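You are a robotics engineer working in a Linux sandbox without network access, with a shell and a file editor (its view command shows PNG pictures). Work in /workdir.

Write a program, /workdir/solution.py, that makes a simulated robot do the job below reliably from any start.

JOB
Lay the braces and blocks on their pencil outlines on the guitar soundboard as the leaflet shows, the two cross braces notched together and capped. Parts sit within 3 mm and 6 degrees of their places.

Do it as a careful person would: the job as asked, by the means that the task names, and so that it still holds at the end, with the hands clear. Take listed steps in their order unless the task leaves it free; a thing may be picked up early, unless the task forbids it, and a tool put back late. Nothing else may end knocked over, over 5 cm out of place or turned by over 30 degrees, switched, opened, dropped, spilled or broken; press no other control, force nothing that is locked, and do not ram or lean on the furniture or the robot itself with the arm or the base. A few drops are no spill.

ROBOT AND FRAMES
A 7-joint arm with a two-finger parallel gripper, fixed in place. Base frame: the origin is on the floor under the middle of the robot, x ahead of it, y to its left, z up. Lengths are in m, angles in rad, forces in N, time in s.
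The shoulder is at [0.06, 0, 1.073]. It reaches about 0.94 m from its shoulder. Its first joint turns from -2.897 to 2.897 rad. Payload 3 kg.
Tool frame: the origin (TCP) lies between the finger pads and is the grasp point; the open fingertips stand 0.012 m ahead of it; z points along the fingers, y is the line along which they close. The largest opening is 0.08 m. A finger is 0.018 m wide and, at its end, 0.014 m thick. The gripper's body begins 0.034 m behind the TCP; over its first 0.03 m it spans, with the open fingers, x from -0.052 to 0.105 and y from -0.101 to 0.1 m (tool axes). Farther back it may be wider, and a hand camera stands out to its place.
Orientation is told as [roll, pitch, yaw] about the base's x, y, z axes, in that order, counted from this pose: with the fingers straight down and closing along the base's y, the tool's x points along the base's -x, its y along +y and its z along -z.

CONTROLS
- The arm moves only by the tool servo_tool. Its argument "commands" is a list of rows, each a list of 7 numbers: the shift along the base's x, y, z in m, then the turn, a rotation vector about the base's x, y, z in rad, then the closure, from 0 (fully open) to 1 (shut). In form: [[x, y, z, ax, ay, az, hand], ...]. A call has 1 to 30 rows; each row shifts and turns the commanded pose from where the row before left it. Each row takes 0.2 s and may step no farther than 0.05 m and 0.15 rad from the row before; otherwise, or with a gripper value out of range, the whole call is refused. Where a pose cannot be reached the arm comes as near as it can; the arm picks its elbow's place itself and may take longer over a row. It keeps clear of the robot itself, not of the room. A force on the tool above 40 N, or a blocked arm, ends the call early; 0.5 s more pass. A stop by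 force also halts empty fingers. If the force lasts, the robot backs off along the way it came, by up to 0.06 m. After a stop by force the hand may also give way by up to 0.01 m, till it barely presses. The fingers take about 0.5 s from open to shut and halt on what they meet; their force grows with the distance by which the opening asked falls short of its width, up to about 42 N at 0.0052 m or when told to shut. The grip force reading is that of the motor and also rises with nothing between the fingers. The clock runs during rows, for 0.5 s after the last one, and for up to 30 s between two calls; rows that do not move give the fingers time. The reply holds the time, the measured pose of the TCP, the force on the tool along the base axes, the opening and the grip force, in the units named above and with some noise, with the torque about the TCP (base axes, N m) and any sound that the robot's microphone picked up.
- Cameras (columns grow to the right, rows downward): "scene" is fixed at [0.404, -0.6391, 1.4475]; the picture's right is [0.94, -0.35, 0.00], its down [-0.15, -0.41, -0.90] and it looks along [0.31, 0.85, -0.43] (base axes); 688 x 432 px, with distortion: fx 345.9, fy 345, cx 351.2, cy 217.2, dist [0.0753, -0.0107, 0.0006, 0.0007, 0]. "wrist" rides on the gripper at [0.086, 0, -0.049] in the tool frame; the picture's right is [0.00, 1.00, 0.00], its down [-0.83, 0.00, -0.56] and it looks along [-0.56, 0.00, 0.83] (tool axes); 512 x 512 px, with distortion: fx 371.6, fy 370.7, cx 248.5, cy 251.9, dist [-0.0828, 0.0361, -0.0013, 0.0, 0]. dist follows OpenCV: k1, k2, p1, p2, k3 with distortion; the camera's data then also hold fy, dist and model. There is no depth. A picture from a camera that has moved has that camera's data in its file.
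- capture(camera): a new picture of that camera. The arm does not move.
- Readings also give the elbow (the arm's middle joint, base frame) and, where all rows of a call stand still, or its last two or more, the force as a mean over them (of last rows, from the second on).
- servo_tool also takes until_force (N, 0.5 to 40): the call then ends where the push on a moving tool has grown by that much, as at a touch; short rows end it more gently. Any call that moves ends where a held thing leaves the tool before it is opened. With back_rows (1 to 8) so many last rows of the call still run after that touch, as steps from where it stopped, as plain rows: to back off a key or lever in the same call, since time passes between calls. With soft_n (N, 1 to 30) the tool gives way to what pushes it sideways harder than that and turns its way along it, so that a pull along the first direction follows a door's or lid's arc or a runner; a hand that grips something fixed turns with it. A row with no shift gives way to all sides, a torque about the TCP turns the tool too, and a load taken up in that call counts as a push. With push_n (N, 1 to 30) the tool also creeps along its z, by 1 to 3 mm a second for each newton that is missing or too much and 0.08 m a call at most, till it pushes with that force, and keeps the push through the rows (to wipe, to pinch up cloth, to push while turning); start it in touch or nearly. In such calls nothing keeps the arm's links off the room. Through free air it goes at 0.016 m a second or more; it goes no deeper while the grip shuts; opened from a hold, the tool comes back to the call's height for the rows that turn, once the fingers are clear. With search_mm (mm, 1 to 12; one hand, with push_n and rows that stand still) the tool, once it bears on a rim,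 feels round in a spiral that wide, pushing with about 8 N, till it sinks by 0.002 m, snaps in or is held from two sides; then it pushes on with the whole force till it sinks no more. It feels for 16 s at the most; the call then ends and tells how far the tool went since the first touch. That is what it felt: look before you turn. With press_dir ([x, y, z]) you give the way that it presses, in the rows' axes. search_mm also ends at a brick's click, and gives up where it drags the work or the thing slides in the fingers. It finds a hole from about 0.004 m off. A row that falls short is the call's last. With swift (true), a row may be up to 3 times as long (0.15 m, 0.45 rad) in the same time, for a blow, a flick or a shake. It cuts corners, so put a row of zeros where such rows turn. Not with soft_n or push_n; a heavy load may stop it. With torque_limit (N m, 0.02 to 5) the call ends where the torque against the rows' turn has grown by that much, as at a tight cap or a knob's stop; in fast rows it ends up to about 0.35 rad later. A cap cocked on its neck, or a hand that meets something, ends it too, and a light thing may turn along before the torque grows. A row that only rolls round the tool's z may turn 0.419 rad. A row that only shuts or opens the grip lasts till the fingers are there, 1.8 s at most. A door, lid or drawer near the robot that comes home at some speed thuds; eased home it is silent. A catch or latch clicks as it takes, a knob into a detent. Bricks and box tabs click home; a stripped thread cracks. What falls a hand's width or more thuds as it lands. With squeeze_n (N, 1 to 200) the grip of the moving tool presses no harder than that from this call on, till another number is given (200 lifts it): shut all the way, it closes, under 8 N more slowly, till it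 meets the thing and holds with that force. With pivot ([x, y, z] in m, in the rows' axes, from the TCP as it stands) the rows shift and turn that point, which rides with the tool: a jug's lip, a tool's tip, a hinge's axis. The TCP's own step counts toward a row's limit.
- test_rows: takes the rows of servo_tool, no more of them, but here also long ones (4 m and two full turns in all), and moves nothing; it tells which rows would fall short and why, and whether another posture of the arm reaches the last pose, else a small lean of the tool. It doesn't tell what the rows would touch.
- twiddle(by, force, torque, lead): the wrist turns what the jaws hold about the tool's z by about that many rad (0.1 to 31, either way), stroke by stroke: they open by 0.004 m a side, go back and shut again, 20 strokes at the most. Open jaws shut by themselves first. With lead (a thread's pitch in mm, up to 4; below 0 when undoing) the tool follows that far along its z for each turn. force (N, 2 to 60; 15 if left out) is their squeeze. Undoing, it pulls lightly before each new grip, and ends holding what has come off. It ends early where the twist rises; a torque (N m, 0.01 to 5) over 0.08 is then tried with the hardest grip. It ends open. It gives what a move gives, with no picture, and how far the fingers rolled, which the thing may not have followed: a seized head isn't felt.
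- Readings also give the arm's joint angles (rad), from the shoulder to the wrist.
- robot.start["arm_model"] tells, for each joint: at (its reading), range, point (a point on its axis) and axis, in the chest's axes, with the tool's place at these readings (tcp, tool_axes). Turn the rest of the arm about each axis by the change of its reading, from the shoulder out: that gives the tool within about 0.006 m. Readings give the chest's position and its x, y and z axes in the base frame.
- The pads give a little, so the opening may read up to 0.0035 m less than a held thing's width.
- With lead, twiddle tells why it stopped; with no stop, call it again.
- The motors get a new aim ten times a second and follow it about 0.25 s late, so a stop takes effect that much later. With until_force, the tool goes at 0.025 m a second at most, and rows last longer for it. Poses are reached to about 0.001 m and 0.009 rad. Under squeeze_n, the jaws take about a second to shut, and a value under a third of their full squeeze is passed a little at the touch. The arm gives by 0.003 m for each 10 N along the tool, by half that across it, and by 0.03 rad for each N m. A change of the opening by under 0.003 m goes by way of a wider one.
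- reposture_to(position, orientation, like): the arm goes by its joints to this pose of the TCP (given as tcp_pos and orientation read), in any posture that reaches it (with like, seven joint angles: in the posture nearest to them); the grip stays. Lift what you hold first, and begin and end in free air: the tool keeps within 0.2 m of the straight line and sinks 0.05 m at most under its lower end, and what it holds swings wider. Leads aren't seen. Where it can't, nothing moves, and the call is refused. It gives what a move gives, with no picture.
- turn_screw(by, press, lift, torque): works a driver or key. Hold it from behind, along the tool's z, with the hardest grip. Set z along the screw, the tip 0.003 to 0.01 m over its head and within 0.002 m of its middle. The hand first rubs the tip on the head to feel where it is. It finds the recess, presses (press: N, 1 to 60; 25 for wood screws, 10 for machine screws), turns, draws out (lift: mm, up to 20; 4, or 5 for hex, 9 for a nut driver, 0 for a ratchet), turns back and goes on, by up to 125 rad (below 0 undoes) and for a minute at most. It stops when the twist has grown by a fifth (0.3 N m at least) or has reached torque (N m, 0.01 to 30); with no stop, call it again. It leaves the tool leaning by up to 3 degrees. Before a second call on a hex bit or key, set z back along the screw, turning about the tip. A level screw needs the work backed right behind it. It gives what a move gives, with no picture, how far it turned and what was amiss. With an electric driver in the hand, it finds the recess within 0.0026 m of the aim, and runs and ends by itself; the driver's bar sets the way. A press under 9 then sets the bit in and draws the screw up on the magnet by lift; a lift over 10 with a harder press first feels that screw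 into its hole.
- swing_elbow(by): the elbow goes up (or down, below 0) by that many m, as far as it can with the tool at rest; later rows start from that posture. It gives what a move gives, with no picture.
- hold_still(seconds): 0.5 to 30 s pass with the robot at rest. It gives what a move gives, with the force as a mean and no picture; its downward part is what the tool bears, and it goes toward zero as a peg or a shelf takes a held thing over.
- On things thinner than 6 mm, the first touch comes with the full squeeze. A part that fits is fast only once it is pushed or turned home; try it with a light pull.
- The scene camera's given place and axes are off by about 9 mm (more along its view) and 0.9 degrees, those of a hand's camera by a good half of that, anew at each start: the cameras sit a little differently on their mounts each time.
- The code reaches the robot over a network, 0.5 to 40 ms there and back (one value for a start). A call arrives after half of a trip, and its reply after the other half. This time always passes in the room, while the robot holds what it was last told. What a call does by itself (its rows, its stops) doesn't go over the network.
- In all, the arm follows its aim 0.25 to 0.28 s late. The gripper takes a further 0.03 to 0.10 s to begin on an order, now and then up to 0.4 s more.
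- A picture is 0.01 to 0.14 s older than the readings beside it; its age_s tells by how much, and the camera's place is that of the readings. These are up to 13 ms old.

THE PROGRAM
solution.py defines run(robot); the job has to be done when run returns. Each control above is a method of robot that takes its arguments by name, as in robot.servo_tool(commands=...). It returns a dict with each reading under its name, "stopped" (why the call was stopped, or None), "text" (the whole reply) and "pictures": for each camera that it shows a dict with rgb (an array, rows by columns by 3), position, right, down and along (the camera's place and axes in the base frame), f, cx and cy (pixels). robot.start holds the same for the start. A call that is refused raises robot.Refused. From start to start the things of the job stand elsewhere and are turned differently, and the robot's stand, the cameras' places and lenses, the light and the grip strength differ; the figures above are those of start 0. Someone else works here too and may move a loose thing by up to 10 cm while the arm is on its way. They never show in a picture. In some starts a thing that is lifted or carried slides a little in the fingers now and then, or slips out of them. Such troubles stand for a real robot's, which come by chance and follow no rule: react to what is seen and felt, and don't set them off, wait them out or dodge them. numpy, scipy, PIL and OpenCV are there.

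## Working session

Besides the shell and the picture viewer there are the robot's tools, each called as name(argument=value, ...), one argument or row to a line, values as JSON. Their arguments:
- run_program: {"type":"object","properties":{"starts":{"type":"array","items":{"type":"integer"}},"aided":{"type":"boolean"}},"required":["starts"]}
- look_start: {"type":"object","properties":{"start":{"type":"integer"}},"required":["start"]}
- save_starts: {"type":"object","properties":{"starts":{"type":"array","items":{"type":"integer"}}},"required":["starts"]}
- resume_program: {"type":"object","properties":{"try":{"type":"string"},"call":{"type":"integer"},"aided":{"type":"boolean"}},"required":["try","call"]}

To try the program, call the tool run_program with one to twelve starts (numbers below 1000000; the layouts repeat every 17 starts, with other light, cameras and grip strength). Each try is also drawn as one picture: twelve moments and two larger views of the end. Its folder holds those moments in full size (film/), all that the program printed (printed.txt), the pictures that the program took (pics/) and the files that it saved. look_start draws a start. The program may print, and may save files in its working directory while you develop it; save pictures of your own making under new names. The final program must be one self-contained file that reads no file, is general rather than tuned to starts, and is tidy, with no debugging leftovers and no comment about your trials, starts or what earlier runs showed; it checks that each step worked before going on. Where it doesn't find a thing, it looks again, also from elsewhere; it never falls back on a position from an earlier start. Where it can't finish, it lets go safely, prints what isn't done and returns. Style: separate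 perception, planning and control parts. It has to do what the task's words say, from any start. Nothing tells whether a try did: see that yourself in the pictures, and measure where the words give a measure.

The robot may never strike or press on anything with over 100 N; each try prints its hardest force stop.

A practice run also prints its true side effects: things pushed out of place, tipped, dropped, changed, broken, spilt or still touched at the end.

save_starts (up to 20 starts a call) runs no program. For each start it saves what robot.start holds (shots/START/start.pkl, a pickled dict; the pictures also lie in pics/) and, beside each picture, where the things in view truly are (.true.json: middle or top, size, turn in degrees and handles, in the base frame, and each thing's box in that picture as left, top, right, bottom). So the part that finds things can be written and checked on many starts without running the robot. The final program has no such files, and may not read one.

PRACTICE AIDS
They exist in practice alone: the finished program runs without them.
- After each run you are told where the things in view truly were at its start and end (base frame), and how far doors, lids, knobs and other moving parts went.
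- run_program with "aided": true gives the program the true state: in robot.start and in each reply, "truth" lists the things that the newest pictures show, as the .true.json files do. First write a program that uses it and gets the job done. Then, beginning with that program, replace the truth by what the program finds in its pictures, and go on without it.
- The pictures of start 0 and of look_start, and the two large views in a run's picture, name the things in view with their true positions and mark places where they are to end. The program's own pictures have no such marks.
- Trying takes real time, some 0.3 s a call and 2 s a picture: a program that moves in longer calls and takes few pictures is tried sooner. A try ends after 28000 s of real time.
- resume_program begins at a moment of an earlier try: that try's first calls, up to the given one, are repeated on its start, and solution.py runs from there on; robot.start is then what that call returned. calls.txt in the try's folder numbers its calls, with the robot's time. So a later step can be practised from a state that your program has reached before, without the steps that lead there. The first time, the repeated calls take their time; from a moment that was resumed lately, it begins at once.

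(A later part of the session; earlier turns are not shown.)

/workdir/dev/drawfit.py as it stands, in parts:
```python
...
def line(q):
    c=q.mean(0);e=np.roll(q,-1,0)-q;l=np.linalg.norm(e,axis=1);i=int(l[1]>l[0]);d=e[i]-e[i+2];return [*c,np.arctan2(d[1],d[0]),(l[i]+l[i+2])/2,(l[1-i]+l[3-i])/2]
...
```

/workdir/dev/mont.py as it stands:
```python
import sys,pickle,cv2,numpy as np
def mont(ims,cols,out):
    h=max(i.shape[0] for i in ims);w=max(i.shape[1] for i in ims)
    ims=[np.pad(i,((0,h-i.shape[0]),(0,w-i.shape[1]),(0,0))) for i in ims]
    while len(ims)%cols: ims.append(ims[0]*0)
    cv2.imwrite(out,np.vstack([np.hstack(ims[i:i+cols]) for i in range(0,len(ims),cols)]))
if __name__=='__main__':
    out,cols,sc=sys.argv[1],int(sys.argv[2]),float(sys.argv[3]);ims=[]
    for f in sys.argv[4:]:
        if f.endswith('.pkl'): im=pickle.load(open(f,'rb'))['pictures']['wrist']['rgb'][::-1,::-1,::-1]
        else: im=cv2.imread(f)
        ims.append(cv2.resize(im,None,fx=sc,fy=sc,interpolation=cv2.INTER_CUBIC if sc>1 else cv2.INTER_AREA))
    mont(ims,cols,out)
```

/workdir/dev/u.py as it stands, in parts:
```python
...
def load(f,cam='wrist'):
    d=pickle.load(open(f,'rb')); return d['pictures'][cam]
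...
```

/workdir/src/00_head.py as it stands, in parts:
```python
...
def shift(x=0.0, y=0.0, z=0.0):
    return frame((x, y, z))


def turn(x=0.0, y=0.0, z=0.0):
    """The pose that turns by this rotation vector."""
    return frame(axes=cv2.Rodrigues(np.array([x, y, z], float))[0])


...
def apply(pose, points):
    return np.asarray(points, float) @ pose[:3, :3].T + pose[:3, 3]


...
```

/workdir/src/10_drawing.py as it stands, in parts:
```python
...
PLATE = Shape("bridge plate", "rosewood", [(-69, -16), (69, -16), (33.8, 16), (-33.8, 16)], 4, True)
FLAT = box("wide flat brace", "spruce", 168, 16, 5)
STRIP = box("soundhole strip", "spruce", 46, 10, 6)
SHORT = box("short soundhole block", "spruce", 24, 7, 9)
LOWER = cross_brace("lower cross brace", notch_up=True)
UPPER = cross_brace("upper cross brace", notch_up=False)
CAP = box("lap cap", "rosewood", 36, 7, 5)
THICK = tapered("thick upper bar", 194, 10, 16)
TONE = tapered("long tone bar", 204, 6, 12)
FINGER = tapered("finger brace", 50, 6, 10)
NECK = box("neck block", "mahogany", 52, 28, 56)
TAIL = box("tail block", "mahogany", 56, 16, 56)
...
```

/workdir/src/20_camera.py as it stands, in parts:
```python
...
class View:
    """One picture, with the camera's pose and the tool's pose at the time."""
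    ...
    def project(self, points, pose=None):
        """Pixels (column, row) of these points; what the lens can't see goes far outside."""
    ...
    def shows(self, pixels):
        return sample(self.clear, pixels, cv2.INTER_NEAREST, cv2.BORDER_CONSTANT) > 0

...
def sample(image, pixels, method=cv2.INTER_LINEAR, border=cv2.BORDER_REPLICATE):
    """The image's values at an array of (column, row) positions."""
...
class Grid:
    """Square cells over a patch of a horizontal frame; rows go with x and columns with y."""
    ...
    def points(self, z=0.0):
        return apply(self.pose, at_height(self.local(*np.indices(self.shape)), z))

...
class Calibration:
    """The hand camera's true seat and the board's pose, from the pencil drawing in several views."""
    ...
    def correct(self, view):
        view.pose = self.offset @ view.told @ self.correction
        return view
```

View /workdir/start0/pics/000_scene.png

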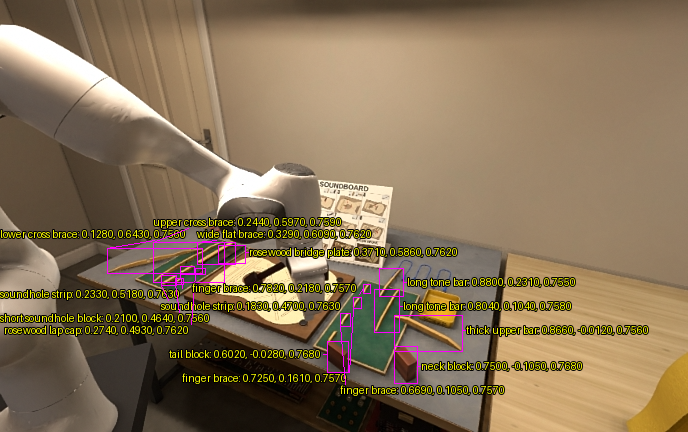

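run_program(
  starts=[9,10,11,12,13,14,15,16],
  aided=true,
)

```text
start 9: the program ran to its end; ended at 45 s after 33 calls; force stops 0; side effects: none; picture: runs/008_start9/film.png
truly, at the start (base frame, m): rosewood bridge plate middle [0.292, 0.648, 0.762], turned -45.0 degrees; wide flat brace middle [0.249, 0.67, 0.762], turned 45.0 degrees; soundhole strip middle [0.155, 0.578, 0.763], turned 45.0 degrees; soundhole strip middle [0.105, 0.528, 0.763], turned 45.0 degrees; short soundhole block middle [0.081, 0.674, 0.756], turned -138.0 degrees; lower cross brace middle [0.108, 0.775, 0.748], turned -135.0 degrees; upper cross brace middle [0.164, 0.657, 0.759], turned 45.0 degrees; rosewood lap cap middle [0.196, 0.553, 0.762], turned 45.0 degrees; thick upper bar middle [0.614, 0.154, 0.76], turned 44.0 degrees; long tone bar middle [0.733, 0.175, 0.758], turned 45.0 degrees; long tone bar middle [0.562, 0.013, 0.746], turned 132.0 degrees; neck block middle [0.71, -0.013, 0.768], turned -154.0 degrees; tail block middle [0.65, 0.071, 0.78], turned 29.0 degrees; finger brace middle [0.711, 0.288, 0.757], turned 45.0 degrees; finger brace middle [0.655, 0.232, 0.757], turned 45.0 degrees; finger brace middle [0.598, 0.175, 0.757], turned 45.0 degrees
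truly, at the end (base frame, m): rosewood bridge plate middle [0.292, 0.648, 0.762], turned -45.0 degrees; wide flat brace middle [0.249, 0.67, 0.762], turned 45.0 degrees; soundhole strip middle [0.155, 0.578, 0.763], turned 45.0 degrees; soundhole strip middle [0.105, 0.528, 0.763], turned 45.0 degrees; short soundhole block middle [0.081, 0.674, 0.756], turned -138.0 degrees; lower cross brace middle [0.108, 0.775, 0.748], turned -135.0 degrees; upper cross brace middle [0.164, 0.657, 0.759], turned 45.0 degrees; rosewood lap cap middle [0.196, 0.553, 0.762], turned 45.0 degrees; thick upper bar middle [0.614, 0.154, 0.76], turned 44.0 degrees; long tone bar middle [0.733, 0.175, 0.758], turned 45.0 degrees; long tone bar middle [0.562, 0.013, 0.746], turned 132.0 degrees; neck block middle [0.71, -0.013, 0.768], turned -154.0 degrees; tail block middle [0.65, 0.071, 0.78], turned 29.0 degrees; finger brace middle [0.711, 0.288, 0.757], turned 45.0 degrees; finger brace middle [0.655, 0.232, 0.757], turned 45.0 degrees; finger brace middle [0.598, 0.175, 0.757], turned 45.0 degrees
cal 0.16531093364049024 3251 [0.4216 0.4051 0.7635] [ 0.          0.         45.14248248] [-4.5  0.2  0.6] [ 9.6 13.   0.8] [-1.2  0.2  0.3] 0.8361897160000002
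repo [0.974, 0.18, -1.019, 2.313, -0.935, 0.099, -1.646] [0.026, 0.105, -0.052, 2.274, -1.19, 0.215, -1.475]

start 10: the program ran to its end; ended at 41 s after 31 calls; force stops 0; side effects: none; picture: runs/008_start10/film.png
truly, at the start (base frame, m): rosewood bridge plate middle [0.61, 0.362, 0.762], turned -90.0 degrees; wide flat brace middle [0.595, 0.408, 0.762], turned 0.0 degrees; soundhole strip middle [0.463, 0.407, 0.763], turned 0.0 degrees; soundhole strip middle [0.393, 0.406, 0.763], turned 0.0 degrees; short soundhole block middle [0.355, 0.136, 0.744], turned -117.0 degrees; lower cross brace middle [0.524, 0.501, 0.759], turned 0.0 degrees; upper cross brace middle [0.477, 0.574, 0.747], turned 16.0 degrees; rosewood lap cap middle [0.475, 0.361, 0.762], turned 0.0 degrees; thick upper bar middle [0.723, -0.234, 0.748], turned 95.0 degrees; long tone bar middle [0.529, -0.271, 0.758], turned -7.0 degrees; long tone bar middle [0.554, -0.229, 0.758], turned 0.0 degrees; neck block middle [0.352, -0.356, 0.775], turned 89.0 degrees; tail block middle [0.463, -0.383, 0.768], turned 84.0 degrees; finger brace middle [0.657, -0.199, 0.757], turned 0.0 degrees; finger brace middle [0.577, -0.199, 0.757], turned 0.0 degrees; finger brace middle [0.497, -0.199, 0.757], turned 0.0 degrees
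truly, at the end (base frame, m): rosewood bridge plate middle [0.61, 0.362, 0.762], turned -90.0 degrees; wide flat brace middle [0.595, 0.408, 0.762], turned 0.0 degrees; soundhole strip middle [0.463, 0.407, 0.763], turned 0.0 degrees; soundhole strip middle [0.393, 0.406, 0.763], turned 0.0 degrees; short soundhole block middle [0.355, 0.136, 0.744], turned -117.0 degrees; lower cross brace middle [0.524, 0.501, 0.759], turned 0.0 degrees; upper cross brace middle [0.477, 0.574, 0.747], turned 16.0 degrees; rosewood lap cap middle [0.475, 0.361, 0.762], turned 0.0 degrees; thick upper bar middle [0.723, -0.234, 0.748], turned 95.0 degrees; long tone bar middle [0.529, -0.271, 0.758], turned -7.0 degrees; long tone bar middle [0.554, -0.229, 0.758], turned 0.0 degrees; neck block middle [0.352, -0.356, 0.775], turned 89.0 degrees; tail block middle [0.463, -0.383, 0.768], turned 84.0 degrees; finger brace middle [0.657, -0.199, 0.757], turned 0.0 degrees; finger brace middle [0.577, -0.199, 0.757], turned 0.0 degrees; finger brace middle [0.497, -0.199, 0.757], turned 0.0 degrees
cal 0.13211630415461934 3309 [0.5351 0.088  0.7641] [ 0.          0.         -0.06850457] [ 0.5  0.3 -6.9] [-1.9 -6.   0.9] [ 1.  -1.4  0.8] 0.8980951770000001

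start 11: the program ran to its end; ended at 42 s after 31 calls; force stops 0; side effects: none; picture: runs/008_start11/film.png
truly, at the start (base frame, m): rosewood bridge plate middle [0.277, 0.643, 0.762], turned -48.0 degrees; wide flat brace middle [0.235, 0.667, 0.762], turned 42.0 degrees; soundhole strip middle [0.137, 0.578, 0.763], turned 42.0 degrees; soundhole strip middle [0.086, 0.531, 0.763], turned 42.0 degrees; short soundhole block middle [0.044, 0.596, 0.756], turned 27.0 degrees; lower cross brace middle [0.142, 0.764, 0.758], turned -163.0 degrees; upper cross brace middle [0.15, 0.657, 0.759], turned 42.0 degrees; rosewood lap cap middle [0.177, 0.552, 0.762], turned 42.0 degrees; thick upper bar middle [0.794, 0.048, 0.755], turned 144.0 degrees; long tone bar middle [0.733, 0.175, 0.758], turned 45.0 degrees; long tone bar middle [0.704, 0.204, 0.758], turned 45.0 degrees; neck block middle [0.716, -0.017, 0.768], turned 114.0 degrees; tail block middle [0.685, 0.338, 0.768], turned 135.0 degrees; finger brace middle [0.711, 0.288, 0.757], turned 45.0 degrees; finger brace middle [0.655, 0.232, 0.757], turned 45.0 degrees; finger brace middle [0.598, 0.175, 0.757], turned 45.0 degrees
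truly, at the end (base frame, m): rosewood bridge plate middle [0.277, 0.643, 0.762], turned -48.0 degrees; wide flat brace middle [0.235, 0.667, 0.762], turned 42.0 degrees; soundhole strip middle [0.137, 0.578, 0.763], turned 42.0 degrees; soundhole strip middle [0.086, 0.531, 0.763], turned 42.0 degrees; short soundhole block middle [0.044, 0.596, 0.756], turned 27.0 degrees; lower cross brace middle [0.142, 0.764, 0.758], turned -163.0 degrees; upper cross brace middle [0.15, 0.657, 0.759], turned 42.0 degrees; rosewood lap cap middle [0.177, 0.552, 0.762], turned 42.0 degrees; thick upper bar middle [0.794, 0.048, 0.755], turned 144.0 degrees; long tone bar middle [0.733, 0.175, 0.758], turned 45.0 degrees; long tone bar middle [0.704, 0.204, 0.758], turned 45.0 degrees; neck block middle [0.716, -0.017, 0.768], turned 114.0 degrees; tail block middle [0.685, 0.338, 0.768], turned 135.0 degrees; finger brace middle [0.711, 0.288, 0.757], turned 45.0 degrees; finger brace middle [0.655, 0.232, 0.757], turned 45.0 degrees; finger brace middle [0.598, 0.175, 0.757], turned 45.0 degrees
cal 0.13868370277173486 3186 [0.4226 0.4052 0.7639] [ 0.          0.         45.24905005] [-0.2  3.3  6.3] [ 2.8  8.1 -1.5] [-1.8 -0.4  1.1] 0.8140309109999997

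start 12: the program ran to its end; ended at 46 s after 33 calls; force stops 0; side effects: none; picture: runs/008_start12/film.png
truly, at the start (base frame, m): rosewood bridge plate middle [0.612, 0.317, 0.762], turned -92.0 degrees; wide flat brace middle [0.599, 0.364, 0.762], turned -2.0 degrees; soundhole strip middle [0.467, 0.369, 0.763], turned -2.0 degrees; soundhole strip middle [0.397, 0.372, 0.763], turned -2.0 degrees; short soundhole block middle [0.599, 0.484, 0.756], turned 148.0 degrees; lower cross brace middle [0.497, 0.538, 0.748], turned 6.0 degrees; upper cross brace middle [0.591, 0.394, 0.759], turned 0.0 degrees; rosewood lap cap middle [0.477, 0.323, 0.762], turned -2.0 degrees; thick upper bar middle [0.612, -0.387, 0.76], turned -4.0 degrees; long tone bar middle [0.592, -0.345, 0.758], turned 0.0 degrees; long tone bar middle [0.526, -0.29, 0.758], turned -180.0 degrees; neck block middle [0.528, -0.452, 0.768], turned -97.0 degrees; tail block middle [0.354, -0.121, 0.768], turned -178.0 degrees; finger brace middle [0.657, -0.249, 0.757], turned 0.0 degrees; finger brace middle [0.577, -0.249, 0.757], turned 0.0 degrees; finger brace middle [0.497, -0.249, 0.757], turned 0.0 degrees
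truly, at the end (base frame, m): rosewood bridge plate middle [0.612, 0.317, 0.762], turned -92.0 degrees; wide flat brace middle [0.599, 0.364, 0.762], turned -2.0 degrees; soundhole strip middle [0.467, 0.369, 0.763], turned -2.0 degrees; soundhole strip middle [0.397, 0.372, 0.763], turned -2.0 degrees; short soundhole block middle [0.599, 0.484, 0.756], turned 148.0 degrees; lower cross brace middle [0.497, 0.538, 0.748], turned 6.0 degrees; upper cross brace middle [0.591, 0.394, 0.759], turned 0.0 degrees; rosewood lap cap middle [0.477, 0.323, 0.762], turned -2.0 degrees; thick upper bar middle [0.612, -0.387, 0.76], turned -4.0 degrees; long tone bar middle [0.592, -0.345, 0.758], turned 0.0 degrees; long tone bar middle [0.526, -0.29, 0.758], turned -180.0 degrees; neck block middle [0.528, -0.452, 0.768], turned -97.0 degrees; tail block middle [0.354, -0.121, 0.768], turned -178.0 degrees; finger brace middle [0.657, -0.249, 0.757], turned 0.0 degrees; finger brace middle [0.577, -0.249, 0.757], turned 0.0 degrees; finger brace middle [0.497, -0.249, 0.757], turned 0.0 degrees
cal 0.12531510944898794 3170 [0.535  0.038  0.7638] [0.         0.         0.18777245] [-1.4  0.6  5.8] [ -4.8   2.9 -13.2] [1.  1.3 0.3] 0.7711308629999998
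repo [0.897, -0.267, -1.606, 2.311, -1.29, 0.693, -1.159] [-0.449, 0.012, -0.319, 2.34, -1.028, 0.478, -1.285]

start 13: the program ran to its end; ended at 42 s after 31 calls; force stops 0; side effects: none; picture: runs/008_start13/film.png
truly, at the start (base frame, m): rosewood bridge plate middle [0.26, 0.731, 0.762], turned -36.0 degrees; wide flat brace middle [0.214, 0.746, 0.762], turned 54.0 degrees; soundhole strip middle [0.136, 0.64, 0.763], turned 54.0 degrees; soundhole strip middle [0.094, 0.584, 0.763], turned 54.0 degrees; short soundhole block middle [0.127, 0.532, 0.756], turned 27.0 degrees; lower cross brace middle [0.023, 0.73, 0.756], turned -145.0 degrees; upper cross brace middle [0.097, 0.691, 0.759], turned 54.0 degrees; rosewood lap cap middle [0.18, 0.623, 0.762], turned 54.0 degrees; thick upper bar middle [0.763, 0.145, 0.76], turned 45.0 degrees; long tone bar middle [0.774, -0.043, 0.746], turned 52.0 degrees; long tone bar middle [0.704, 0.204, 0.758], turned 45.0 degrees; neck block middle [0.582, -0.005, 0.777], turned 165.0 degrees; tail block middle [0.716, -0.011, 0.748], turned 113.0 degrees; finger brace middle [0.711, 0.288, 0.757], turned 45.0 degrees; finger brace middle [0.655, 0.232, 0.757], turned 45.0 degrees; finger brace middle [0.598, 0.175, 0.757], turned 45.0 degrees
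truly, at the end (base frame, m): rosewood bridge plate middle [0.26, 0.731, 0.762], turned -36.0 degrees; wide flat brace middle [0.214, 0.746, 0.762], turned 54.0 degrees; soundhole strip middle [0.136, 0.64, 0.763], turned 54.0 degrees; soundhole strip middle [0.094, 0.584, 0.763], turned 54.0 degrees; short soundhole block middle [0.127, 0.532, 0.756], turned 27.0 degrees; lower cross brace middle [0.023, 0.73, 0.756], turned -145.0 degrees; upper cross brace middle [0.097, 0.691, 0.759], turned 54.0 degrees; rosewood lap cap middle [0.18, 0.623, 0.762], turned 54.0 degrees; thick upper bar middle [0.763, 0.145, 0.76], turned 45.0 degrees; long tone bar middle [0.774, -0.043, 0.746], turned 52.0 degrees; long tone bar middle [0.704, 0.204, 0.758], turned 45.0 degrees; neck block middle [0.582, -0.005, 0.777], turned 165.0 degrees; tail block middle [0.716, -0.011, 0.748], turned 113.0 degrees; finger brace middle [0.711, 0.288, 0.757], turned 45.0 degrees; finger brace middle [0.655, 0.232, 0.757], turned 45.0 degrees; finger brace middle [0.598, 0.175, 0.757], turned 45.0 degrees
cal 0.15371806706119262 3170 [0.422  0.4053 0.7639] [ 0.          0.         44.78410398] [-0.5  0.5  9.7] [-2.7  2.7 -2.2] [-0.4  1.5  0.3] 0.897847063

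start 14: the program ran to its end; ended at 40 s after 31 calls; force stops 0; side effects: none; picture: runs/008_start14/film.png
truly, at the start (base frame, m): rosewood bridge plate middle [0.251, 0.535, 0.762], turned -46.0 degrees; wide flat brace middle [0.208, 0.558, 0.762], turned 44.0 degrees; soundhole strip middle [0.113, 0.466, 0.763], turned 44.0 degrees; soundhole strip middle [0.063, 0.417, 0.763], turned 44.0 degrees; short soundhole block middle [0.169, 0.25, 0.744], turned -123.0 degrees; lower cross brace middle [0.092, 0.577, 0.759], turned 44.0 degrees; upper cross brace middle [0.123, 0.545, 0.759], turned 44.0 degrees; rosewood lap cap middle [0.154, 0.441, 0.762], turned 44.0 degrees; thick upper bar middle [0.728, 0.039, 0.76], turned 45.0 degrees; long tone bar middle [0.698, 0.069, 0.758], turned 45.0 degrees; long tone bar middle [0.772, 0.19, 0.757], turned -126.0 degrees; neck block middle [0.745, -0.078, 0.768], turned 15.0 degrees; tail block middle [0.346, 0.075, 0.768], turned -124.0 degrees; finger brace middle [0.676, 0.182, 0.757], turned 45.0 degrees; finger brace middle [0.619, 0.126, 0.757], turned 45.0 degrees; finger brace middle [0.563, 0.069, 0.757], turned 45.0 degrees
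truly, at the end (base frame, m): rosewood bridge plate middle [0.251, 0.535, 0.762], turned -46.0 degrees; wide flat brace middle [0.208, 0.558, 0.762], turned 44.0 degrees; soundhole strip middle [0.113, 0.466, 0.763], turned 44.0 degrees; soundhole strip middle [0.063, 0.417, 0.763], turned 44.0 degrees; short soundhole block middle [0.169, 0.25, 0.744], turned -123.0 degrees; lower cross brace middle [0.092, 0.577, 0.759], turned 44.0 degrees; upper cross brace middle [0.123, 0.545, 0.759], turned 44.0 degrees; rosewood lap cap middle [0.154, 0.441, 0.762], turned 44.0 degrees; thick upper bar middle [0.728, 0.039, 0.76], turned 45.0 degrees; long tone bar middle [0.698, 0.069, 0.758], turned 45.0 degrees; long tone bar middle [0.772, 0.19, 0.757], turned -126.0 degrees; neck block middle [0.745, -0.078, 0.768], turned 15.0 degrees; tail block middle [0.346, 0.075, 0.768], turned -124.0 degrees; finger brace middle [0.676, 0.182, 0.757], turned 45.0 degrees; finger brace middle [0.619, 0.126, 0.757], turned 45.0 degrees; finger brace middle [0.563, 0.069, 0.757], turned 45.0 degrees
cal 0.10993331759630912 3168 [0.3868 0.299  0.7638] [ 0.          0.         44.93869222] [-0.7 -1.3  1.8] [ 0.  -5.5  0.3] [1.  0.6 0.6] 0.9299864900000001

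start 15: the program ran to its end; ended at 40 s after 31 calls; force stops 0; side effects: none; picture: runs/008_start15/film.png
truly, at the start (base frame, m): rosewood bridge plate middle [0.348, 0.632, 0.762], turned -45.0 degrees; wide flat brace middle [0.305, 0.654, 0.762], turned 45.0 degrees; soundhole strip middle [0.212, 0.56, 0.763], turned 45.0 degrees; soundhole strip middle [0.162, 0.511, 0.763], turned 45.0 degrees; short soundhole block middle [0.114, 0.456, 0.744], turned 58.0 degrees; lower cross brace middle [0.092, 0.682, 0.757], turned -48.0 degrees; upper cross brace middle [0.315, 0.739, 0.759], turned -140.0 degrees; thick upper bar middle [0.798, 0.11, 0.76], turned 45.0 degrees; long tone bar middle [0.769, 0.139, 0.758], turned 45.0 degrees; long tone bar middle [0.771, 0.208, 0.758], turned 31.0 degrees; neck block middle [0.783, -0.009, 0.754], turned -10.0 degrees; tail block middle [0.664, 0.037, 0.78], turned 133.0 degrees; finger brace middle [0.747, 0.253, 0.757], turned 45.0 degrees; finger brace middle [0.69, 0.197, 0.757], turned 45.0 degrees; finger brace middle [0.634, 0.14, 0.757], turned 45.0 degrees; finger brace middle [0.577, 0.083, 0.757], turned 45.0 degrees
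truly, at the end (base frame, m): rosewood bridge plate middle [0.348, 0.632, 0.762], turned -45.0 degrees; wide flat brace middle [0.305, 0.654, 0.762], turned 45.0 degrees; soundhole strip middle [0.212, 0.56, 0.763], turned 45.0 degrees; soundhole strip middle [0.162, 0.511, 0.763], turned 45.0 degrees; short soundhole block middle [0.114, 0.456, 0.744], turned 58.0 degrees; lower cross brace middle [0.092, 0.682, 0.757], turned -48.0 degrees; upper cross brace middle [0.315, 0.739, 0.759], turned -140.0 degrees; thick upper bar middle [0.798, 0.11, 0.76], turned 45.0 degrees; long tone bar middle [0.769, 0.139, 0.758], turned 45.0 degrees; long tone bar middle [0.771, 0.208, 0.758], turned 31.0 degrees; neck block middle [0.783, -0.009, 0.754], turned -10.0 degrees; tail block middle [0.664, 0.037, 0.78], turned 133.0 degrees; finger brace middle [0.747, 0.253, 0.757], turned 45.0 degrees; finger brace middle [0.69, 0.197, 0.757], turned 45.0 degrees; finger brace middle [0.634, 0.14, 0.757], turned 45.0 degrees; finger brace middle [0.577, 0.083, 0.757], turned 45.0 degrees
cal 0.15312349062630248 3134 [0.4576 0.3695 0.7639] [ 0.          0.         45.00490929] [1.6 1.8 7.5] [-2.3 -1.2 -3.9] [ 0.2 -1.2 -0. ] 0.9715356759999998

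start 16: the program ran to its end; ended at 42 s after 33 calls; force stops 0; side effects: none; picture: runs/008_start16/film.png
truly, at the start (base frame, m): rosewood bridge plate middle [0.572, 0.357, 0.762], turned -90.0 degrees; wide flat brace middle [0.557, 0.403, 0.762], turned 0.0 degrees; soundhole strip middle [0.425, 0.403, 0.763], turned 0.0 degrees; soundhole strip middle [0.355, 0.403, 0.763], turned 0.0 degrees; short soundhole block middle [0.329, 0.366, 0.756], turned 123.0 degrees; lower cross brace middle [0.475, 0.559, 0.748], turned -174.0 degrees; upper cross brace middle [0.592, 0.459, 0.759], turned 174.0 degrees; rosewood lap cap middle [0.437, 0.357, 0.762], turned 0.0 degrees; thick upper bar middle [0.483, -0.415, 0.756], turned -94.0 degrees; long tone bar middle [0.702, -0.236, 0.752], turned 108.0 degrees; long tone bar middle [0.446, -0.167, 0.758], turned -2.0 degrees; neck block middle [0.337, -0.293, 0.78], turned -172.0 degrees; tail block middle [0.349, -0.395, 0.768], turned -14.0 degrees; finger brace middle [0.607, -0.199, 0.757], turned 0.0 degrees; finger brace middle [0.527, -0.199, 0.757], turned 0.0 degrees; finger brace middle [0.447, -0.199, 0.757], turned 0.0 degrees
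truly, at the end (base frame, m): rosewood bridge plate middle [0.572, 0.357, 0.762], turned -90.0 degrees; wide flat brace middle [0.557, 0.403, 0.762], turned 0.0 degrees; soundhole strip middle [0.425, 0.403, 0.763], turned 0.0 degrees; soundhole strip middle [0.355, 0.403, 0.763], turned 0.0 degrees; short soundhole block middle [0.329, 0.366, 0.756], turned 123.0 degrees; lower cross brace middle [0.475, 0.559, 0.748], turned -174.0 degrees; upper cross brace middle [0.592, 0.459, 0.759], turned 174.0 degrees; rosewood lap cap middle [0.437, 0.357, 0.762], turned 0.0 degrees; thick upper bar middle [0.483, -0.415, 0.756], turned -94.0 degrees; long tone bar middle [0.702, -0.236, 0.752], turned 108.0 degrees; long tone bar middle [0.446, -0.167, 0.758], turned -2.0 degrees; neck block middle [0.337, -0.293, 0.78], turned -172.0 degrees; tail block middle [0.349, -0.395, 0.768], turned -14.0 degrees; finger brace middle [0.607, -0.199, 0.757], turned 0.0 degrees; finger brace middle [0.527, -0.199, 0.757], turned 0.0 degrees; finger brace middle [0.447, -0.199, 0.757], turned 0.0 degrees
cal 0.13557640793361703 3198 [0.4849 0.0884 0.7639] [ 0.         0.        -0.2258122] [-7.1 -4.9  2. ] [-1.3 -0.4  4.4] [1.  0.4 0.7] 0.9172778770000001
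repo [0.201, -0.344, -0.923, 2.545, -1.3, 0.696, -1.127] [-0.742, -0.211, -0.031, 2.578, -1.059, 0.459, -1.255]
```

```bash
cd /workdir; mkdir -p rec; for i in $(seq 0 16); do d=$(ls -d runs/00[78]_start$i); cp $d/rec.pkl rec/$i.pkl; done
cat > dev/sv.py <<'E'
import sys,pickle,cv2,numpy as np
sys.path.insert(0,'dev'); from mont import mont
r=pickle.load(open(f'rec/{sys.argv[1]}.pkl','rb'))
ims=[l['pic']['rgb'][::-1,::-1,::-1] for l in r['log'] if l['tag']=='survey']
mont(ims,4,'v/a.png')
print(r['truth'][0]); print([t['name'] for t in r['truth']])
print([t['name'] for t in r['log'][-1]['truth']])
E
python3 dev/sv.py 6; cat shots/6/pics/000_scene.true.json | head -c 1500
```

```text
{'name': 'rosewood bridge plate', 'centre': [0.563, 0.263, 0.762], 'size': [0.032, 0.138, 0.004], 'yaw': -97.0, 'tilt': 0, 'foot_top_z': [0.76, 0.764]}
['rosewood bridge plate', 'wide flat brace', 'soundhole strip', 'soundhole strip', 'short soundhole block', 'lower cross brace', 'upper cross brace', 'rosewood lap cap', 'thick upper bar', 'long tone bar', 'long tone bar', 'neck block', 'tail block', 'finger brace', 'finger brace', 'finger brace']
['rosewood bridge plate', 'wide flat brace', 'soundhole strip', 'soundhole strip', 'short soundhole block', 'lower cross brace', 'upper cross brace', 'rosewood lap cap', 'thick upper bar', 'long tone bar', 'long tone bar', 'neck block', 'tail block', 'finger brace', 'finger brace', 'finger brace']
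{"time_s": 0.0, "things": [{"name": "rosewood bridge plate", "centre": [0.563, 0.263, 0.762], "size": [0.032, 0.138, 0.004], "yaw": -97.0, "tilt": 0, "foot_top_z": [0.76, 0.764], "box": [477, 140, 521, 157]}, {"name": "wide flat brace", "centre": [0.554, 0.31, 0.762], "size": [0.168, 0.016, 0.005], "yaw": -7.0, "tilt": 0, "foot_top_z": [0.76, 0.765], "box": [472, 127, 526, 147]}, {"name": "soundhole strip", "centre": [0.423, 0.326, 0.763], "size": [0.046, 0.01, 0.006], "yaw": -7.0, "tilt": 0, "foot_top_z": [0.76, 0.766], "box": [453, 122, 467, 129]}, {"name": "soundhole strip", "centre": [0.353, 0.334, 0.763], "size": [0.046, 0.01, 0.006], "yaw": -7.0, "tilt": 0, "foot_top_z": [0.76, 0.766], "box": [434, 117, 448, 123]}, {"name": "short soundhole block", "centre": [0.295, 0.105, 0.744], "size": [0.024, 0.007, 0.009], "yaw": -134.0, "tilt": 0, "foot_top_z": [0.74, 0.749], "box": [403, 159, 411, 164]}, {"name": "lower cross brace", "centre": [0.571, 0.454, 0.748], "size": [0.3, 0.007, 0.015], "yaw": 162.0, "tilt": 0, "foot_top_z": [0.74, 0.755], "box": [467, 102, 549, 137]}, {"name": "upper cross brace", "centre": [0.506, 0.391, 0.759], "size": [0.3, 0.007, 0.015], "yaw": 180.0, "tilt": 0, "foot_top_z": [0.752, 0.767], "box": [444, 111, 532, 134]}, {"name": "rosewood lap cap", "centre": [0.429, 0.279, 0.762], "size": [0.036, 0.007, 0.005], "yaw": -7.0, "tilt": 0, "foot_top_z": [0.76, 0.765], "box": [454, 132, 465, 137]}, {"name": "thick upper bar", "centre": [0.551, -0.447, 0.7
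```

View /workdir/v/a.png

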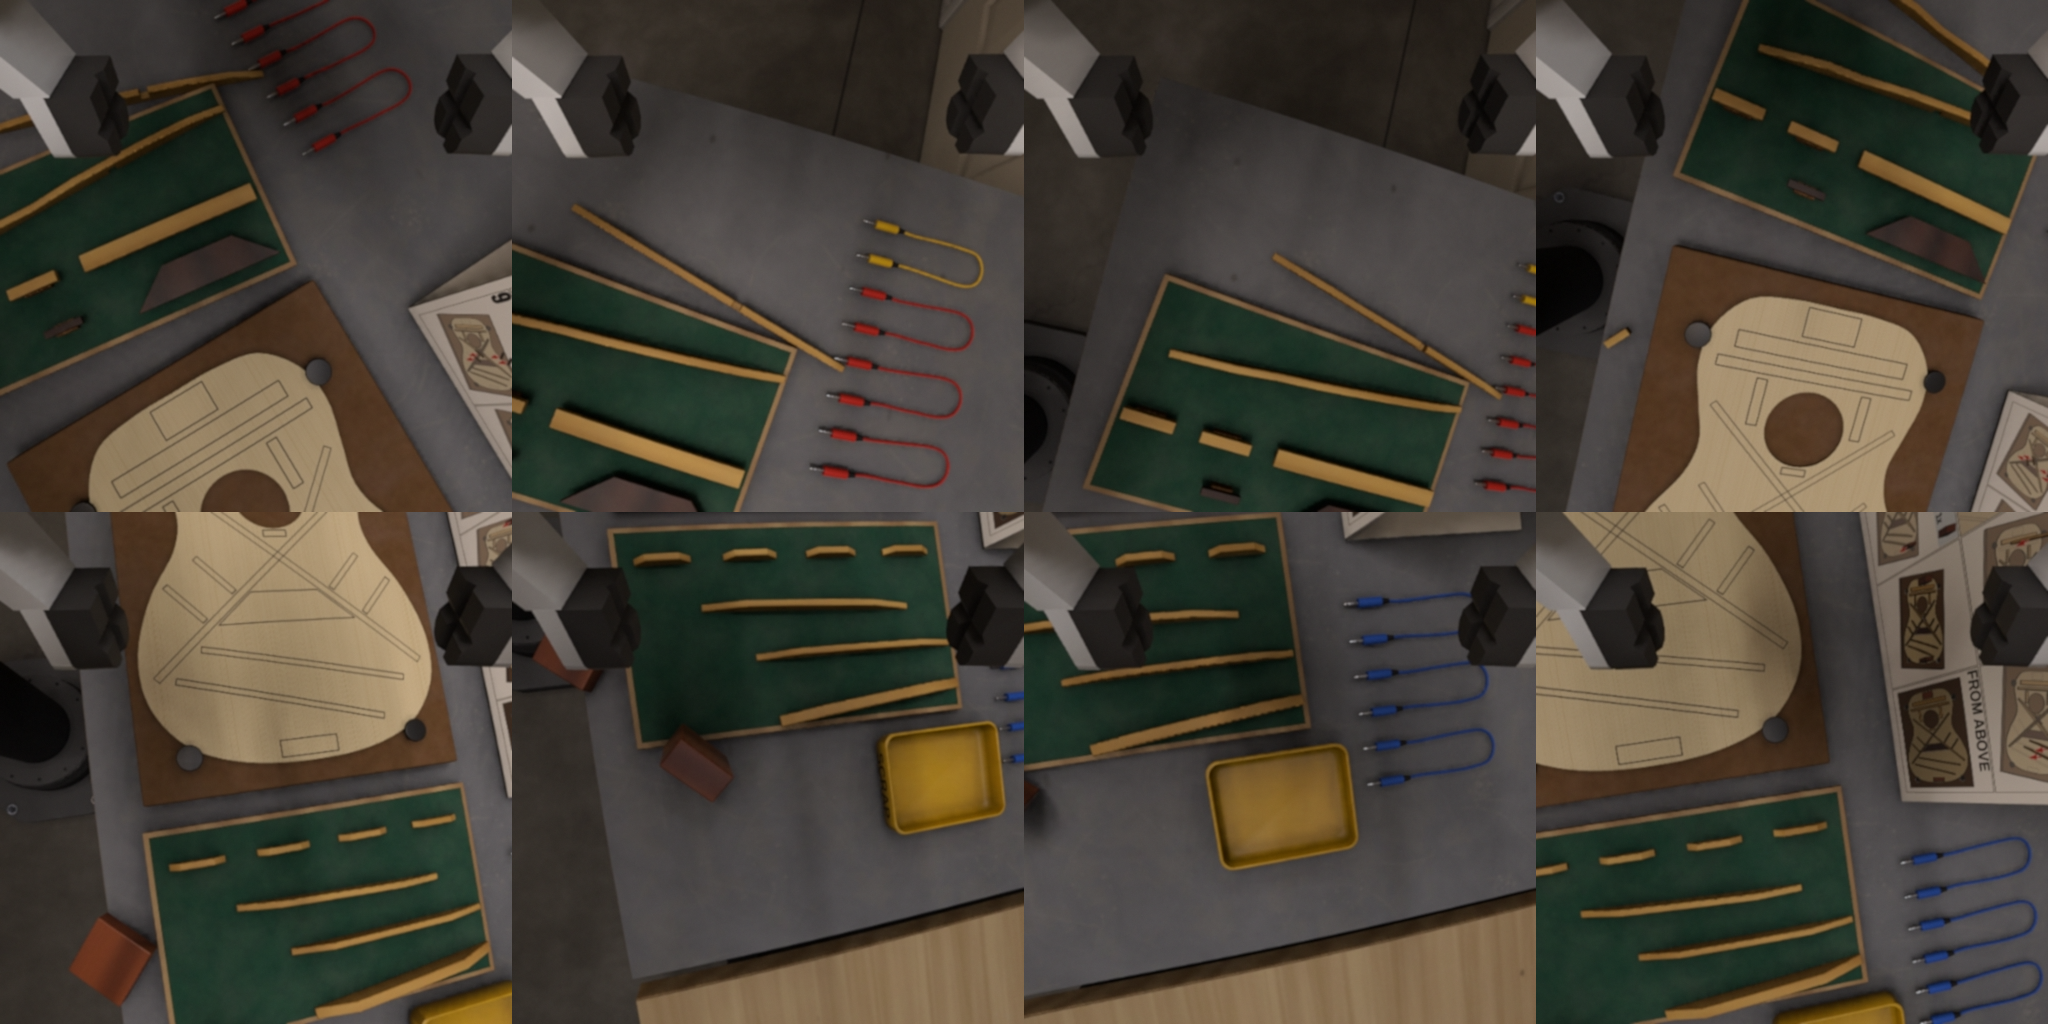

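```bash
cd /workdir; cat > dev/lib.py <<'E'
import sys,pickle,glob,time,os,json
sys.path.insert(0,'/workdir/dev')
from mont import mont
for _f in sorted(glob.glob('/workdir/src/*.py')): exec(compile(open(_f).read(),_f,'exec'))
np.set_printoptions(suppress=True,linewidth=170,precision=3)
NAMES={'rosewood bridge plate':PLATE,'wide flat brace':FLAT,'soundhole strip':STRIP,'short soundhole block':SHORT,'lower cross brace':LOWER,'upper cross brace':UPPER,'rosewood lap cap':CAP,'thick upper bar':THICK,'long tone bar':TONE,'neck block':NECK,'tail block':TAIL,'finger brace':FINGER}
def load(i):
    r=pickle.load(open(f'/workdir/rec/{i}.pkl','rb'))
    views=[View(l['pic'],l['tool'],l['opening']) for l in r['log']]
    tags=[l['tag'] for l in r['log']]
    cal=Calibration([v for v,t in zip(views,tags) if t=='cal'],r['board'])
    for v in views: cal.correct(v)
    truth=[]
    for l in [r]+r['log']:
        for t in l['truth'] or []:
            if t['name'] in NAMES and not any(t['name']==u['name'] and np.allclose(t['centre'],u['centre'],atol=0.003) for u in truth): truth.append(t)
    return cal,views,tags,truth
def tpose(t):
    s=NAMES[t['name']]; yaw=t['yaw']+(90 if s in(PLATE,NECK,TAIL) else 0)
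    return shift(*t['centre'])@turn(z=np.radians(yaw))@shift(*-s.middle)
def u8(a): return np.clip(a,0,255).astype(np.uint8)[...,::-1].copy()
E
cat > dev/col.py <<'E'
exec(open('dev/lib.py').read())
import matplotlib; matplotlib.use('Agg')
E
python3 -c "import matplotlib" ; python3 -c "import sklearn"; cat > dev/col.py <<'E'
exec(open('dev/lib.py').read())
out={}
for i in range(17):
    cal,views,tags,truth=load(i); B=cal.board
    g=Grid(B,(-.08,.08),(-.17,0),0.004).points().reshape(-1,3)
    def col(pts):
        c=[]
        for v in views:
            px=v.project(pts); ok=v.shows(px); c.append(sample(v.rgb,px)[ok])
        return np.vstack(c)
    ref=np.median(col(g),axis=0)
    per=[np.median(sample(v.rgb,v.project(g))[v.shows(v.project(g))],axis=0) for v in views if v.shows(v.project(g)).sum()>300]
    print(i,len(truth),'ref',ref,'per view G',np.array(per)[:,1].round())
    d={'board':col(g)}
    for t in truth:
        s=NAMES[t['name']]
        if t['tilt']>1: continue
        pts=apply(tpose(t),[(x*s.size[0],0,s.size[2]*.9) for x in np.linspace(-.25,.25,9)])
        d.setdefault(s.wood,np.zeros((0,3))); d[s.wood]=np.vstack([d[s.wood],col(pts)])
    d['work']=col(apply(B,[(x,y,-.003) for x in(-.14,.14,.13,-.13) for y in np.linspace(0,.1,9)]))
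    d['rim']=col(apply(B,[(x,-.2565,-.012) for x in np.linspace(-.15,.15,30)]))
    d['felt']=col(apply(B,[(x,-.268,-.012) for x in np.linspace(-.15,.15,30)]))
    d['table']=col(apply(B,[(x,-.243,-.024) for x in np.linspace(-.15,.15,30)]+[(x,.62,-.024) for x in np.linspace(-.15,.15,30)]))
    for k,c in d.items():
        L=np.log((c+3)/(ref+3)); f=np.c_[L[:,0]-L[:,1],L[:,1]-L[:,2],L[:,1]]
        out.setdefault(k,[]).append(np.percentile(f,[15,50,85],axis=0).T.ravel())
for k,v in out.items():
    print(k);v=np.array(v); print(' min',v.min(0).round(2),'\n med',np.median(v,0).round(2),'\n max',v.max(0).round(2))
E
python3 dev/col.py
```

```text
0 16 ref [198.844 177.945 132.41 ] per view G [175. 197. 161. 156. 161. 185. 202. 234. 199. 172.]
1 16 ref [201.992 164.457 118.562] per view G [156. 189. 144. 166. 138. 156. 188. 176. 195. 156.]
2 16 ref [175.562 146.84  104.906] per view G [147. 170. 131. 128. 129. 139. 176. 184. 150. 143.]
3 16 ref [198.848 159.156 110.309] per view G [163. 179. 138. 137. 132. 151. 175. 191. 165. 153.]
4 16 ref [169.938 140.574  97.607] per view G [151. 158. 125. 114. 115. 131. 158. 185. 156. 129.]
5 17 ref [166.778 138.423  99.81 ] per view G [132. 158. 126. 130. 115. 131. 160. 175. 136. 149.]
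6 16 ref [145.    125.405  95.068] per view G [121. 139. 103. 128. 114. 121. 144. 138. 121.]
7 16 ref [172.828 152.383 111.859] per view G [170. 159. 140. 133. 124. 157. 161. 170. 144. 155.]
8 17 ref [188.784 152.062 111.457] per view G [155. 169. 135. 126. 133. 145. 167. 197. 174. 139.]
9 16 ref [150.902 132.205  96.922] per view G [134. 147. 121. 113. 110. 126. 158. 157. 153. 115.]
10 16 ref [190.734 166.861 122.688] per view G [167. 188. 140. 147. 155. 159. 197. 210. 185. 151.]
11 16 ref [179.244 147.013 104.684] per view G [148. 172. 119. 125. 125. 146. 174. 167. 163. 132.]
12 16 ref [171.145 149.281 110.969] per view G [144. 173. 122. 148. 128. 142. 166. 189. 160. 148.]
13 16 ref [218.    192.774 147.321] per view G [206. 201. 152. 183. 182. 195. 221. 243. 187. 156.]
14 16 ref [196.646 162.594 112.346] per view G [167. 179. 155. 146. 123. 156. 175. 215. 169. 155.]
15 17 ref [175.055 154.781 117.083] per view G [160. 172. 128. 135. 129. 143. 171. 188. 161. 158.]
16 16 ref [159.67  130.827  90.21 ] per view G [136. 143. 139. 103. 103. 127. 136. 156. 130. 133.]
board
 min [-0.03 -0.    0.01 -0.02 -0.    0.02 -0.28 -0.    0.11] 
 med [-0.01  0.    0.02 -0.02  0.    0.02 -0.24  0.    0.15] 
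 max [-0.    0.01  0.03 -0.02  0.    0.04 -0.21  0.    0.17]
rosewood
 min [ 0.04  0.08  0.17 -0.21 -0.17 -0.12 -1.35 -1.11 -0.97] 
 med [ 0.05  0.11  0.2  -0.2  -0.16 -0.1  -1.22 -1.02 -0.84] 
 max [ 0.06  0.12  0.22 -0.17 -0.13 -0.08 -1.17 -0.87 -0.75]
spruce
 min [ 0.11  0.13  0.15  0.23  0.29  0.34 -0.38 -0.2  -0.09] 
 med [ 0.11  0.14  0.16  0.27  0.3   0.35 -0.3  -0.13 -0.02] 
 max [ 0.12  0.15  0.18  0.28  0.32  0.37 -0.2  -0.09  0.01]
mahogany
 min [ 0.16  0.19  0.19 -0.19 -0.16 -0.15 -1.31 -0.92 -0.81] 
 med [ 0.22  0.31  0.38 -0.13 -0.09  0.02 -0.95 -0.82 -0.7 ] 
 max [ 0.28  0.4   0.53 -0.07  0.04  0.26 -0.69 -0.62 -0.51]
work
 min [ 0.2   0.22  0.24  0.12  0.15  0.19 -1.1  -0.9  -0.75] 
 med [ 0.21  0.23  0.25  0.13  0.17  0.21 -1.05 -0.86 -0.71] 
 max [ 0.23  0.25  0.26  0.15  0.19  0.24 -1.01 -0.83 -0.65]
rim
 min [-0.05  0.04  0.08  0.02  0.05  0.06 -1.34 -0.43 -0.25] 
 med [ 0.02  0.07  0.1   0.04  0.06  0.08 -0.4  -0.31 -0.18] 
 max [ 0.05  0.12  0.2   0.05  0.24  0.53 -0.35 -0.24 -0.11]
felt
 min [-0.67 -0.6  -0.54 -0.05 -0.03 -0.01 -1.14 -1.01 -0.82] 
 med [-0.63 -0.58 -0.52 -0.04 -0.02  0.   -0.98 -0.84 -0.72] 
 max [-0.59 -0.55 -0.49 -0.01  0.    0.03 -0.92 -0.79 -0.67]
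table
 min [-0.1  -0.08 -0.05 -0.27 -0.25 -0.22 -1.   -0.82 -0.62] 
 med [-0.09 -0.07  0.01 -0.26 -0.24 -0.04 -0.87 -0.73 -0.55] 
 max [-0.07 -0.05  0.12 -0.23 -0.22  0.   -0.78 -0.69 -0.42]Traceback (most recent call last):
  File "<string>", line 1, in <module>
    import matplotlib
ModuleNotFoundError: No module named 'matplotlib'
Traceback (most recent call last):
  File "<string>", line 1, in <module>
    import sklearn
ModuleNotFoundError: No module named 'sklearn'
```

```bash
cd /workdir; cat > dev/col2.py <<'E'
exec(open('dev/lib.py').read())
H=np.zeros((500,600));C=np.zeros((500,600,3))
for i in range(17):
    cal,views,tags,truth=load(i); B=cal.board
    g=Grid(B,(-.08,.08),(-.17,0),0.004).points().reshape(-1,3)
    c=np.vstack([sample(v.rgb,v.project(g))[v.shows(v.project(g))] for v in views]);ref=np.median(c,axis=0)
    for v in views[7:]:
        im=cv2.GaussianBlur(v.rgb,(0,0),0.7)
        L=np.log((im+3)/(ref+3)); a=L[...,0]-L[...,1]; b=L[...,1]-L[...,2]
        gr=np.hypot(cv2.Sobel(L[...,1],cv2.CV_32F,1,0),cv2.Sobel(L[...,1],cv2.CV_32F,0,1))/8
        ok=(v.clear>0)&(gr<0.04)&(L[...,1]>-2)
        x=np.clip((a[ok]+.8)*300,0,599).astype(int); y=np.clip((1.2-b[ok])*300,0,499).astype(int)
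        np.add.at(H,(y,x),1); np.add.at(C,(y,x),im[ok])
im=C/np.maximum(H,1)[...,None]; im=im/np.maximum(im.max(2,keepdims=True),1)*np.clip(np.log1p(H)/5,0,1)[...,None]*255
im=cv2.resize(u8(im),None,fx=2,fy=2,interpolation=cv2.INTER_NEAREST)
for a in np.arange(-.8,1.2,.2):
    x=int((a+.8)*600); cv2.line(im,(x,0),(x,1000),(70,70,70)); cv2.putText(im,f'{a:.1f}',(x,990),0,.5,(255,255,255))
for b in np.arange(-.4,1.2,.2):
    y=int((1.2-b)*600); cv2.line(im,(0,y),(1200,y),(70,70,70)); cv2.putText(im,f'{b:.1f}',(0,y),0,.5,(255,255,255))
cv2.imwrite('v/a.png',im)
E
python3 dev/col2.py
```

```text
(no output)
```

View /workdir/v/a.png

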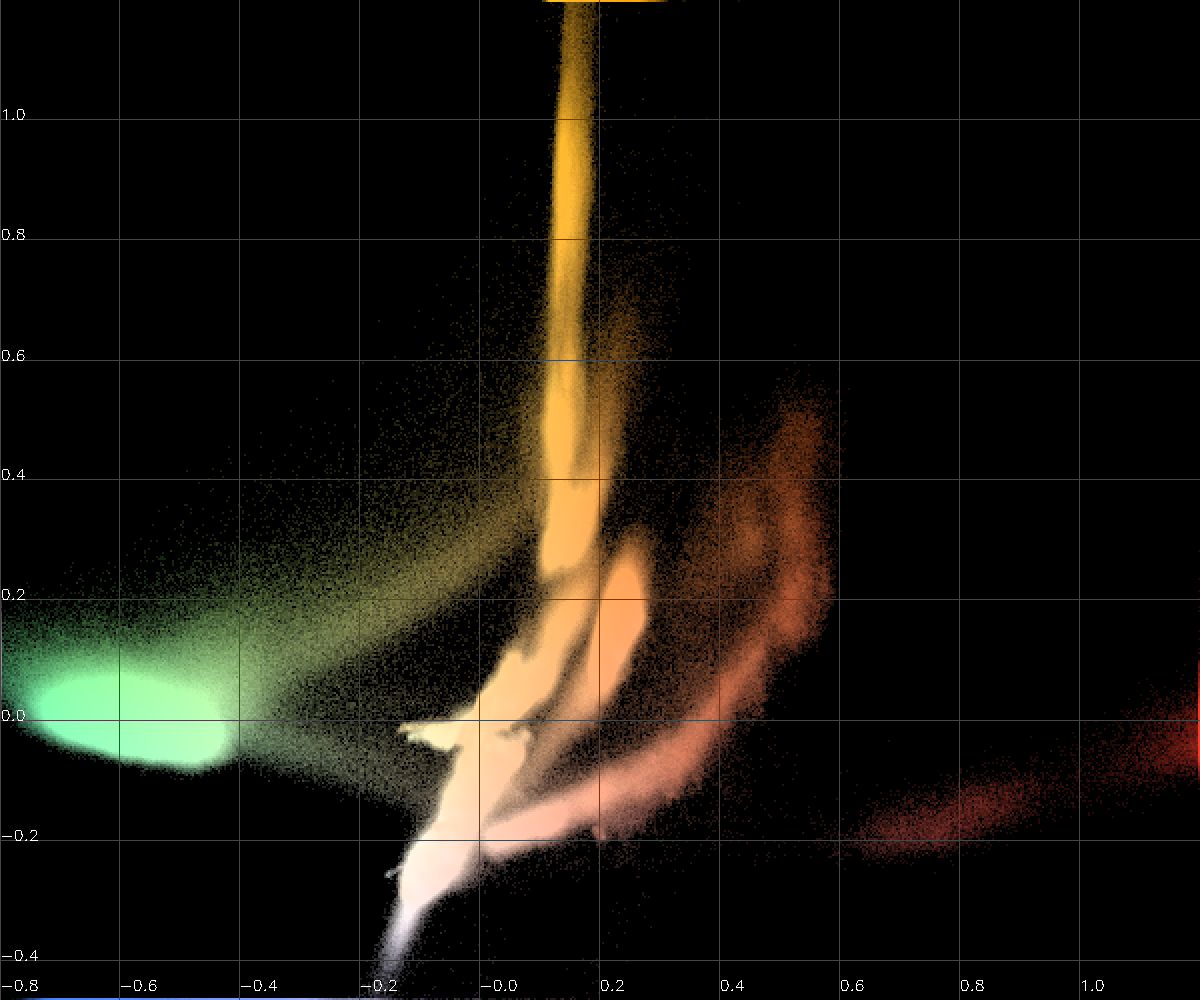

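```bash
cd /workdir; ls runs/004_start4/*.pkl | tr '\n' ' '; cat > dev/cls.py <<'E'
exec(open('dev/lib.py').read())
def ramp(x,lo,hi): return np.clip((x-lo)/(hi-lo),0,1)
def classes(v,ref):
    L=np.log((cv2.GaussianBlur(v.rgb,(0,0),0.6)+3)/(ref+3)); a=L[...,0]-L[...,1]; b=L[...,1]-L[...,2]; l=L[...,1]
    spruce=ramp(b+0.25*np.minimum(l+0.35,0),0.13,0.23)*ramp(a,-0.2,-0.05)*ramp(a-0.2*b,0.24,0.18)*ramp(l,-2.2,-1.8)
    dark=ramp(a-np.minimum(0.7*b+0.13,0.28),-0.01,0.07)*ramp(a,0.0,0.06)*ramp(a,0.7,0.6)*ramp(l,-0.25,-0.4)*ramp(l,-2.6,-2.2)*ramp(b,-0.35,-0.28)
    felt=ramp(a,-0.25,-0.4)*ramp(b,-0.25,-0.15)
    return np.dstack([spruce,felt,dark]).astype(np.float32)
ims=[]
for i in map(int,sys.argv[1:]):
    cal,views,tags,truth=load(i); B=cal.board
    g=Grid(B,(-.08,.08),(-.17,0),0.004).points().reshape(-1,3)
    c=np.vstack([sample(v.rgb,v.project(g))[v.shows(v.project(g))] for v in views]);ref=np.median(c,axis=0)
    cl=[classes(v,ref) for v in views]
    G=Grid(B,(-.3,.4),(-.75,.75),0.0015)
    best=np.zeros(G.shape+(3,),np.float32)
    t=time.time()
    for z in np.arange(-.021,0.004,0.004):
        P=G.points(z); s=np.zeros_like(best); n=np.zeros(G.shape)
        for v,c in zip(views[7:],cl[7:]):
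            px=v.project(P); ok=v.shows(px); s+=sample(c,px)*ok[...,None]; n+=ok
        best=np.maximum(best,s/np.maximum(n,1)[...,None])
    print(time.time()-t)
    im=u8(best*255*(1,.4,1)+best[...,:1]*(0,200,0)+(n==0)[...,None]*60+(n==1)[...,None]*30)[::-1,::-1]
    ims.append(im)
mont(ims,2,'v/a.png')
E
python3 dev/cls.py 0 4 6 7 11 15
```

```text
runs/004_start4/l0.pkl runs/004_start4/l1.pkl runs/004_start4/l2.pkl runs/004_start4/l3.pkl runs/004_start4/l4.pkl runs/004_start4/l5.pkl runs/004_start4/m0.pkl runs/004_start4/m1.pkl runs/004_start4/m2.pkl runs/004_start4/m3.pkl runs/004_start4/m4.pkl runs/004_start4/m5.pkl runs/004_start4/m6.pkl runs/004_start4/m7.pkl runs/004_start4/m8.pkl runs/004_start4/n0.pkl runs/004_start4/n1.pkl runs/004_start4/n2.pkl runs/004_start4/n3.pkl runs/004_start4/n4.pkl runs/004_start4/n5.pkl runs/004_start4/n6.pkl 4.430292129516602
4.058922052383423
4.157763242721558
3.991607427597046
4.034597635269165
3.984332323074341
```

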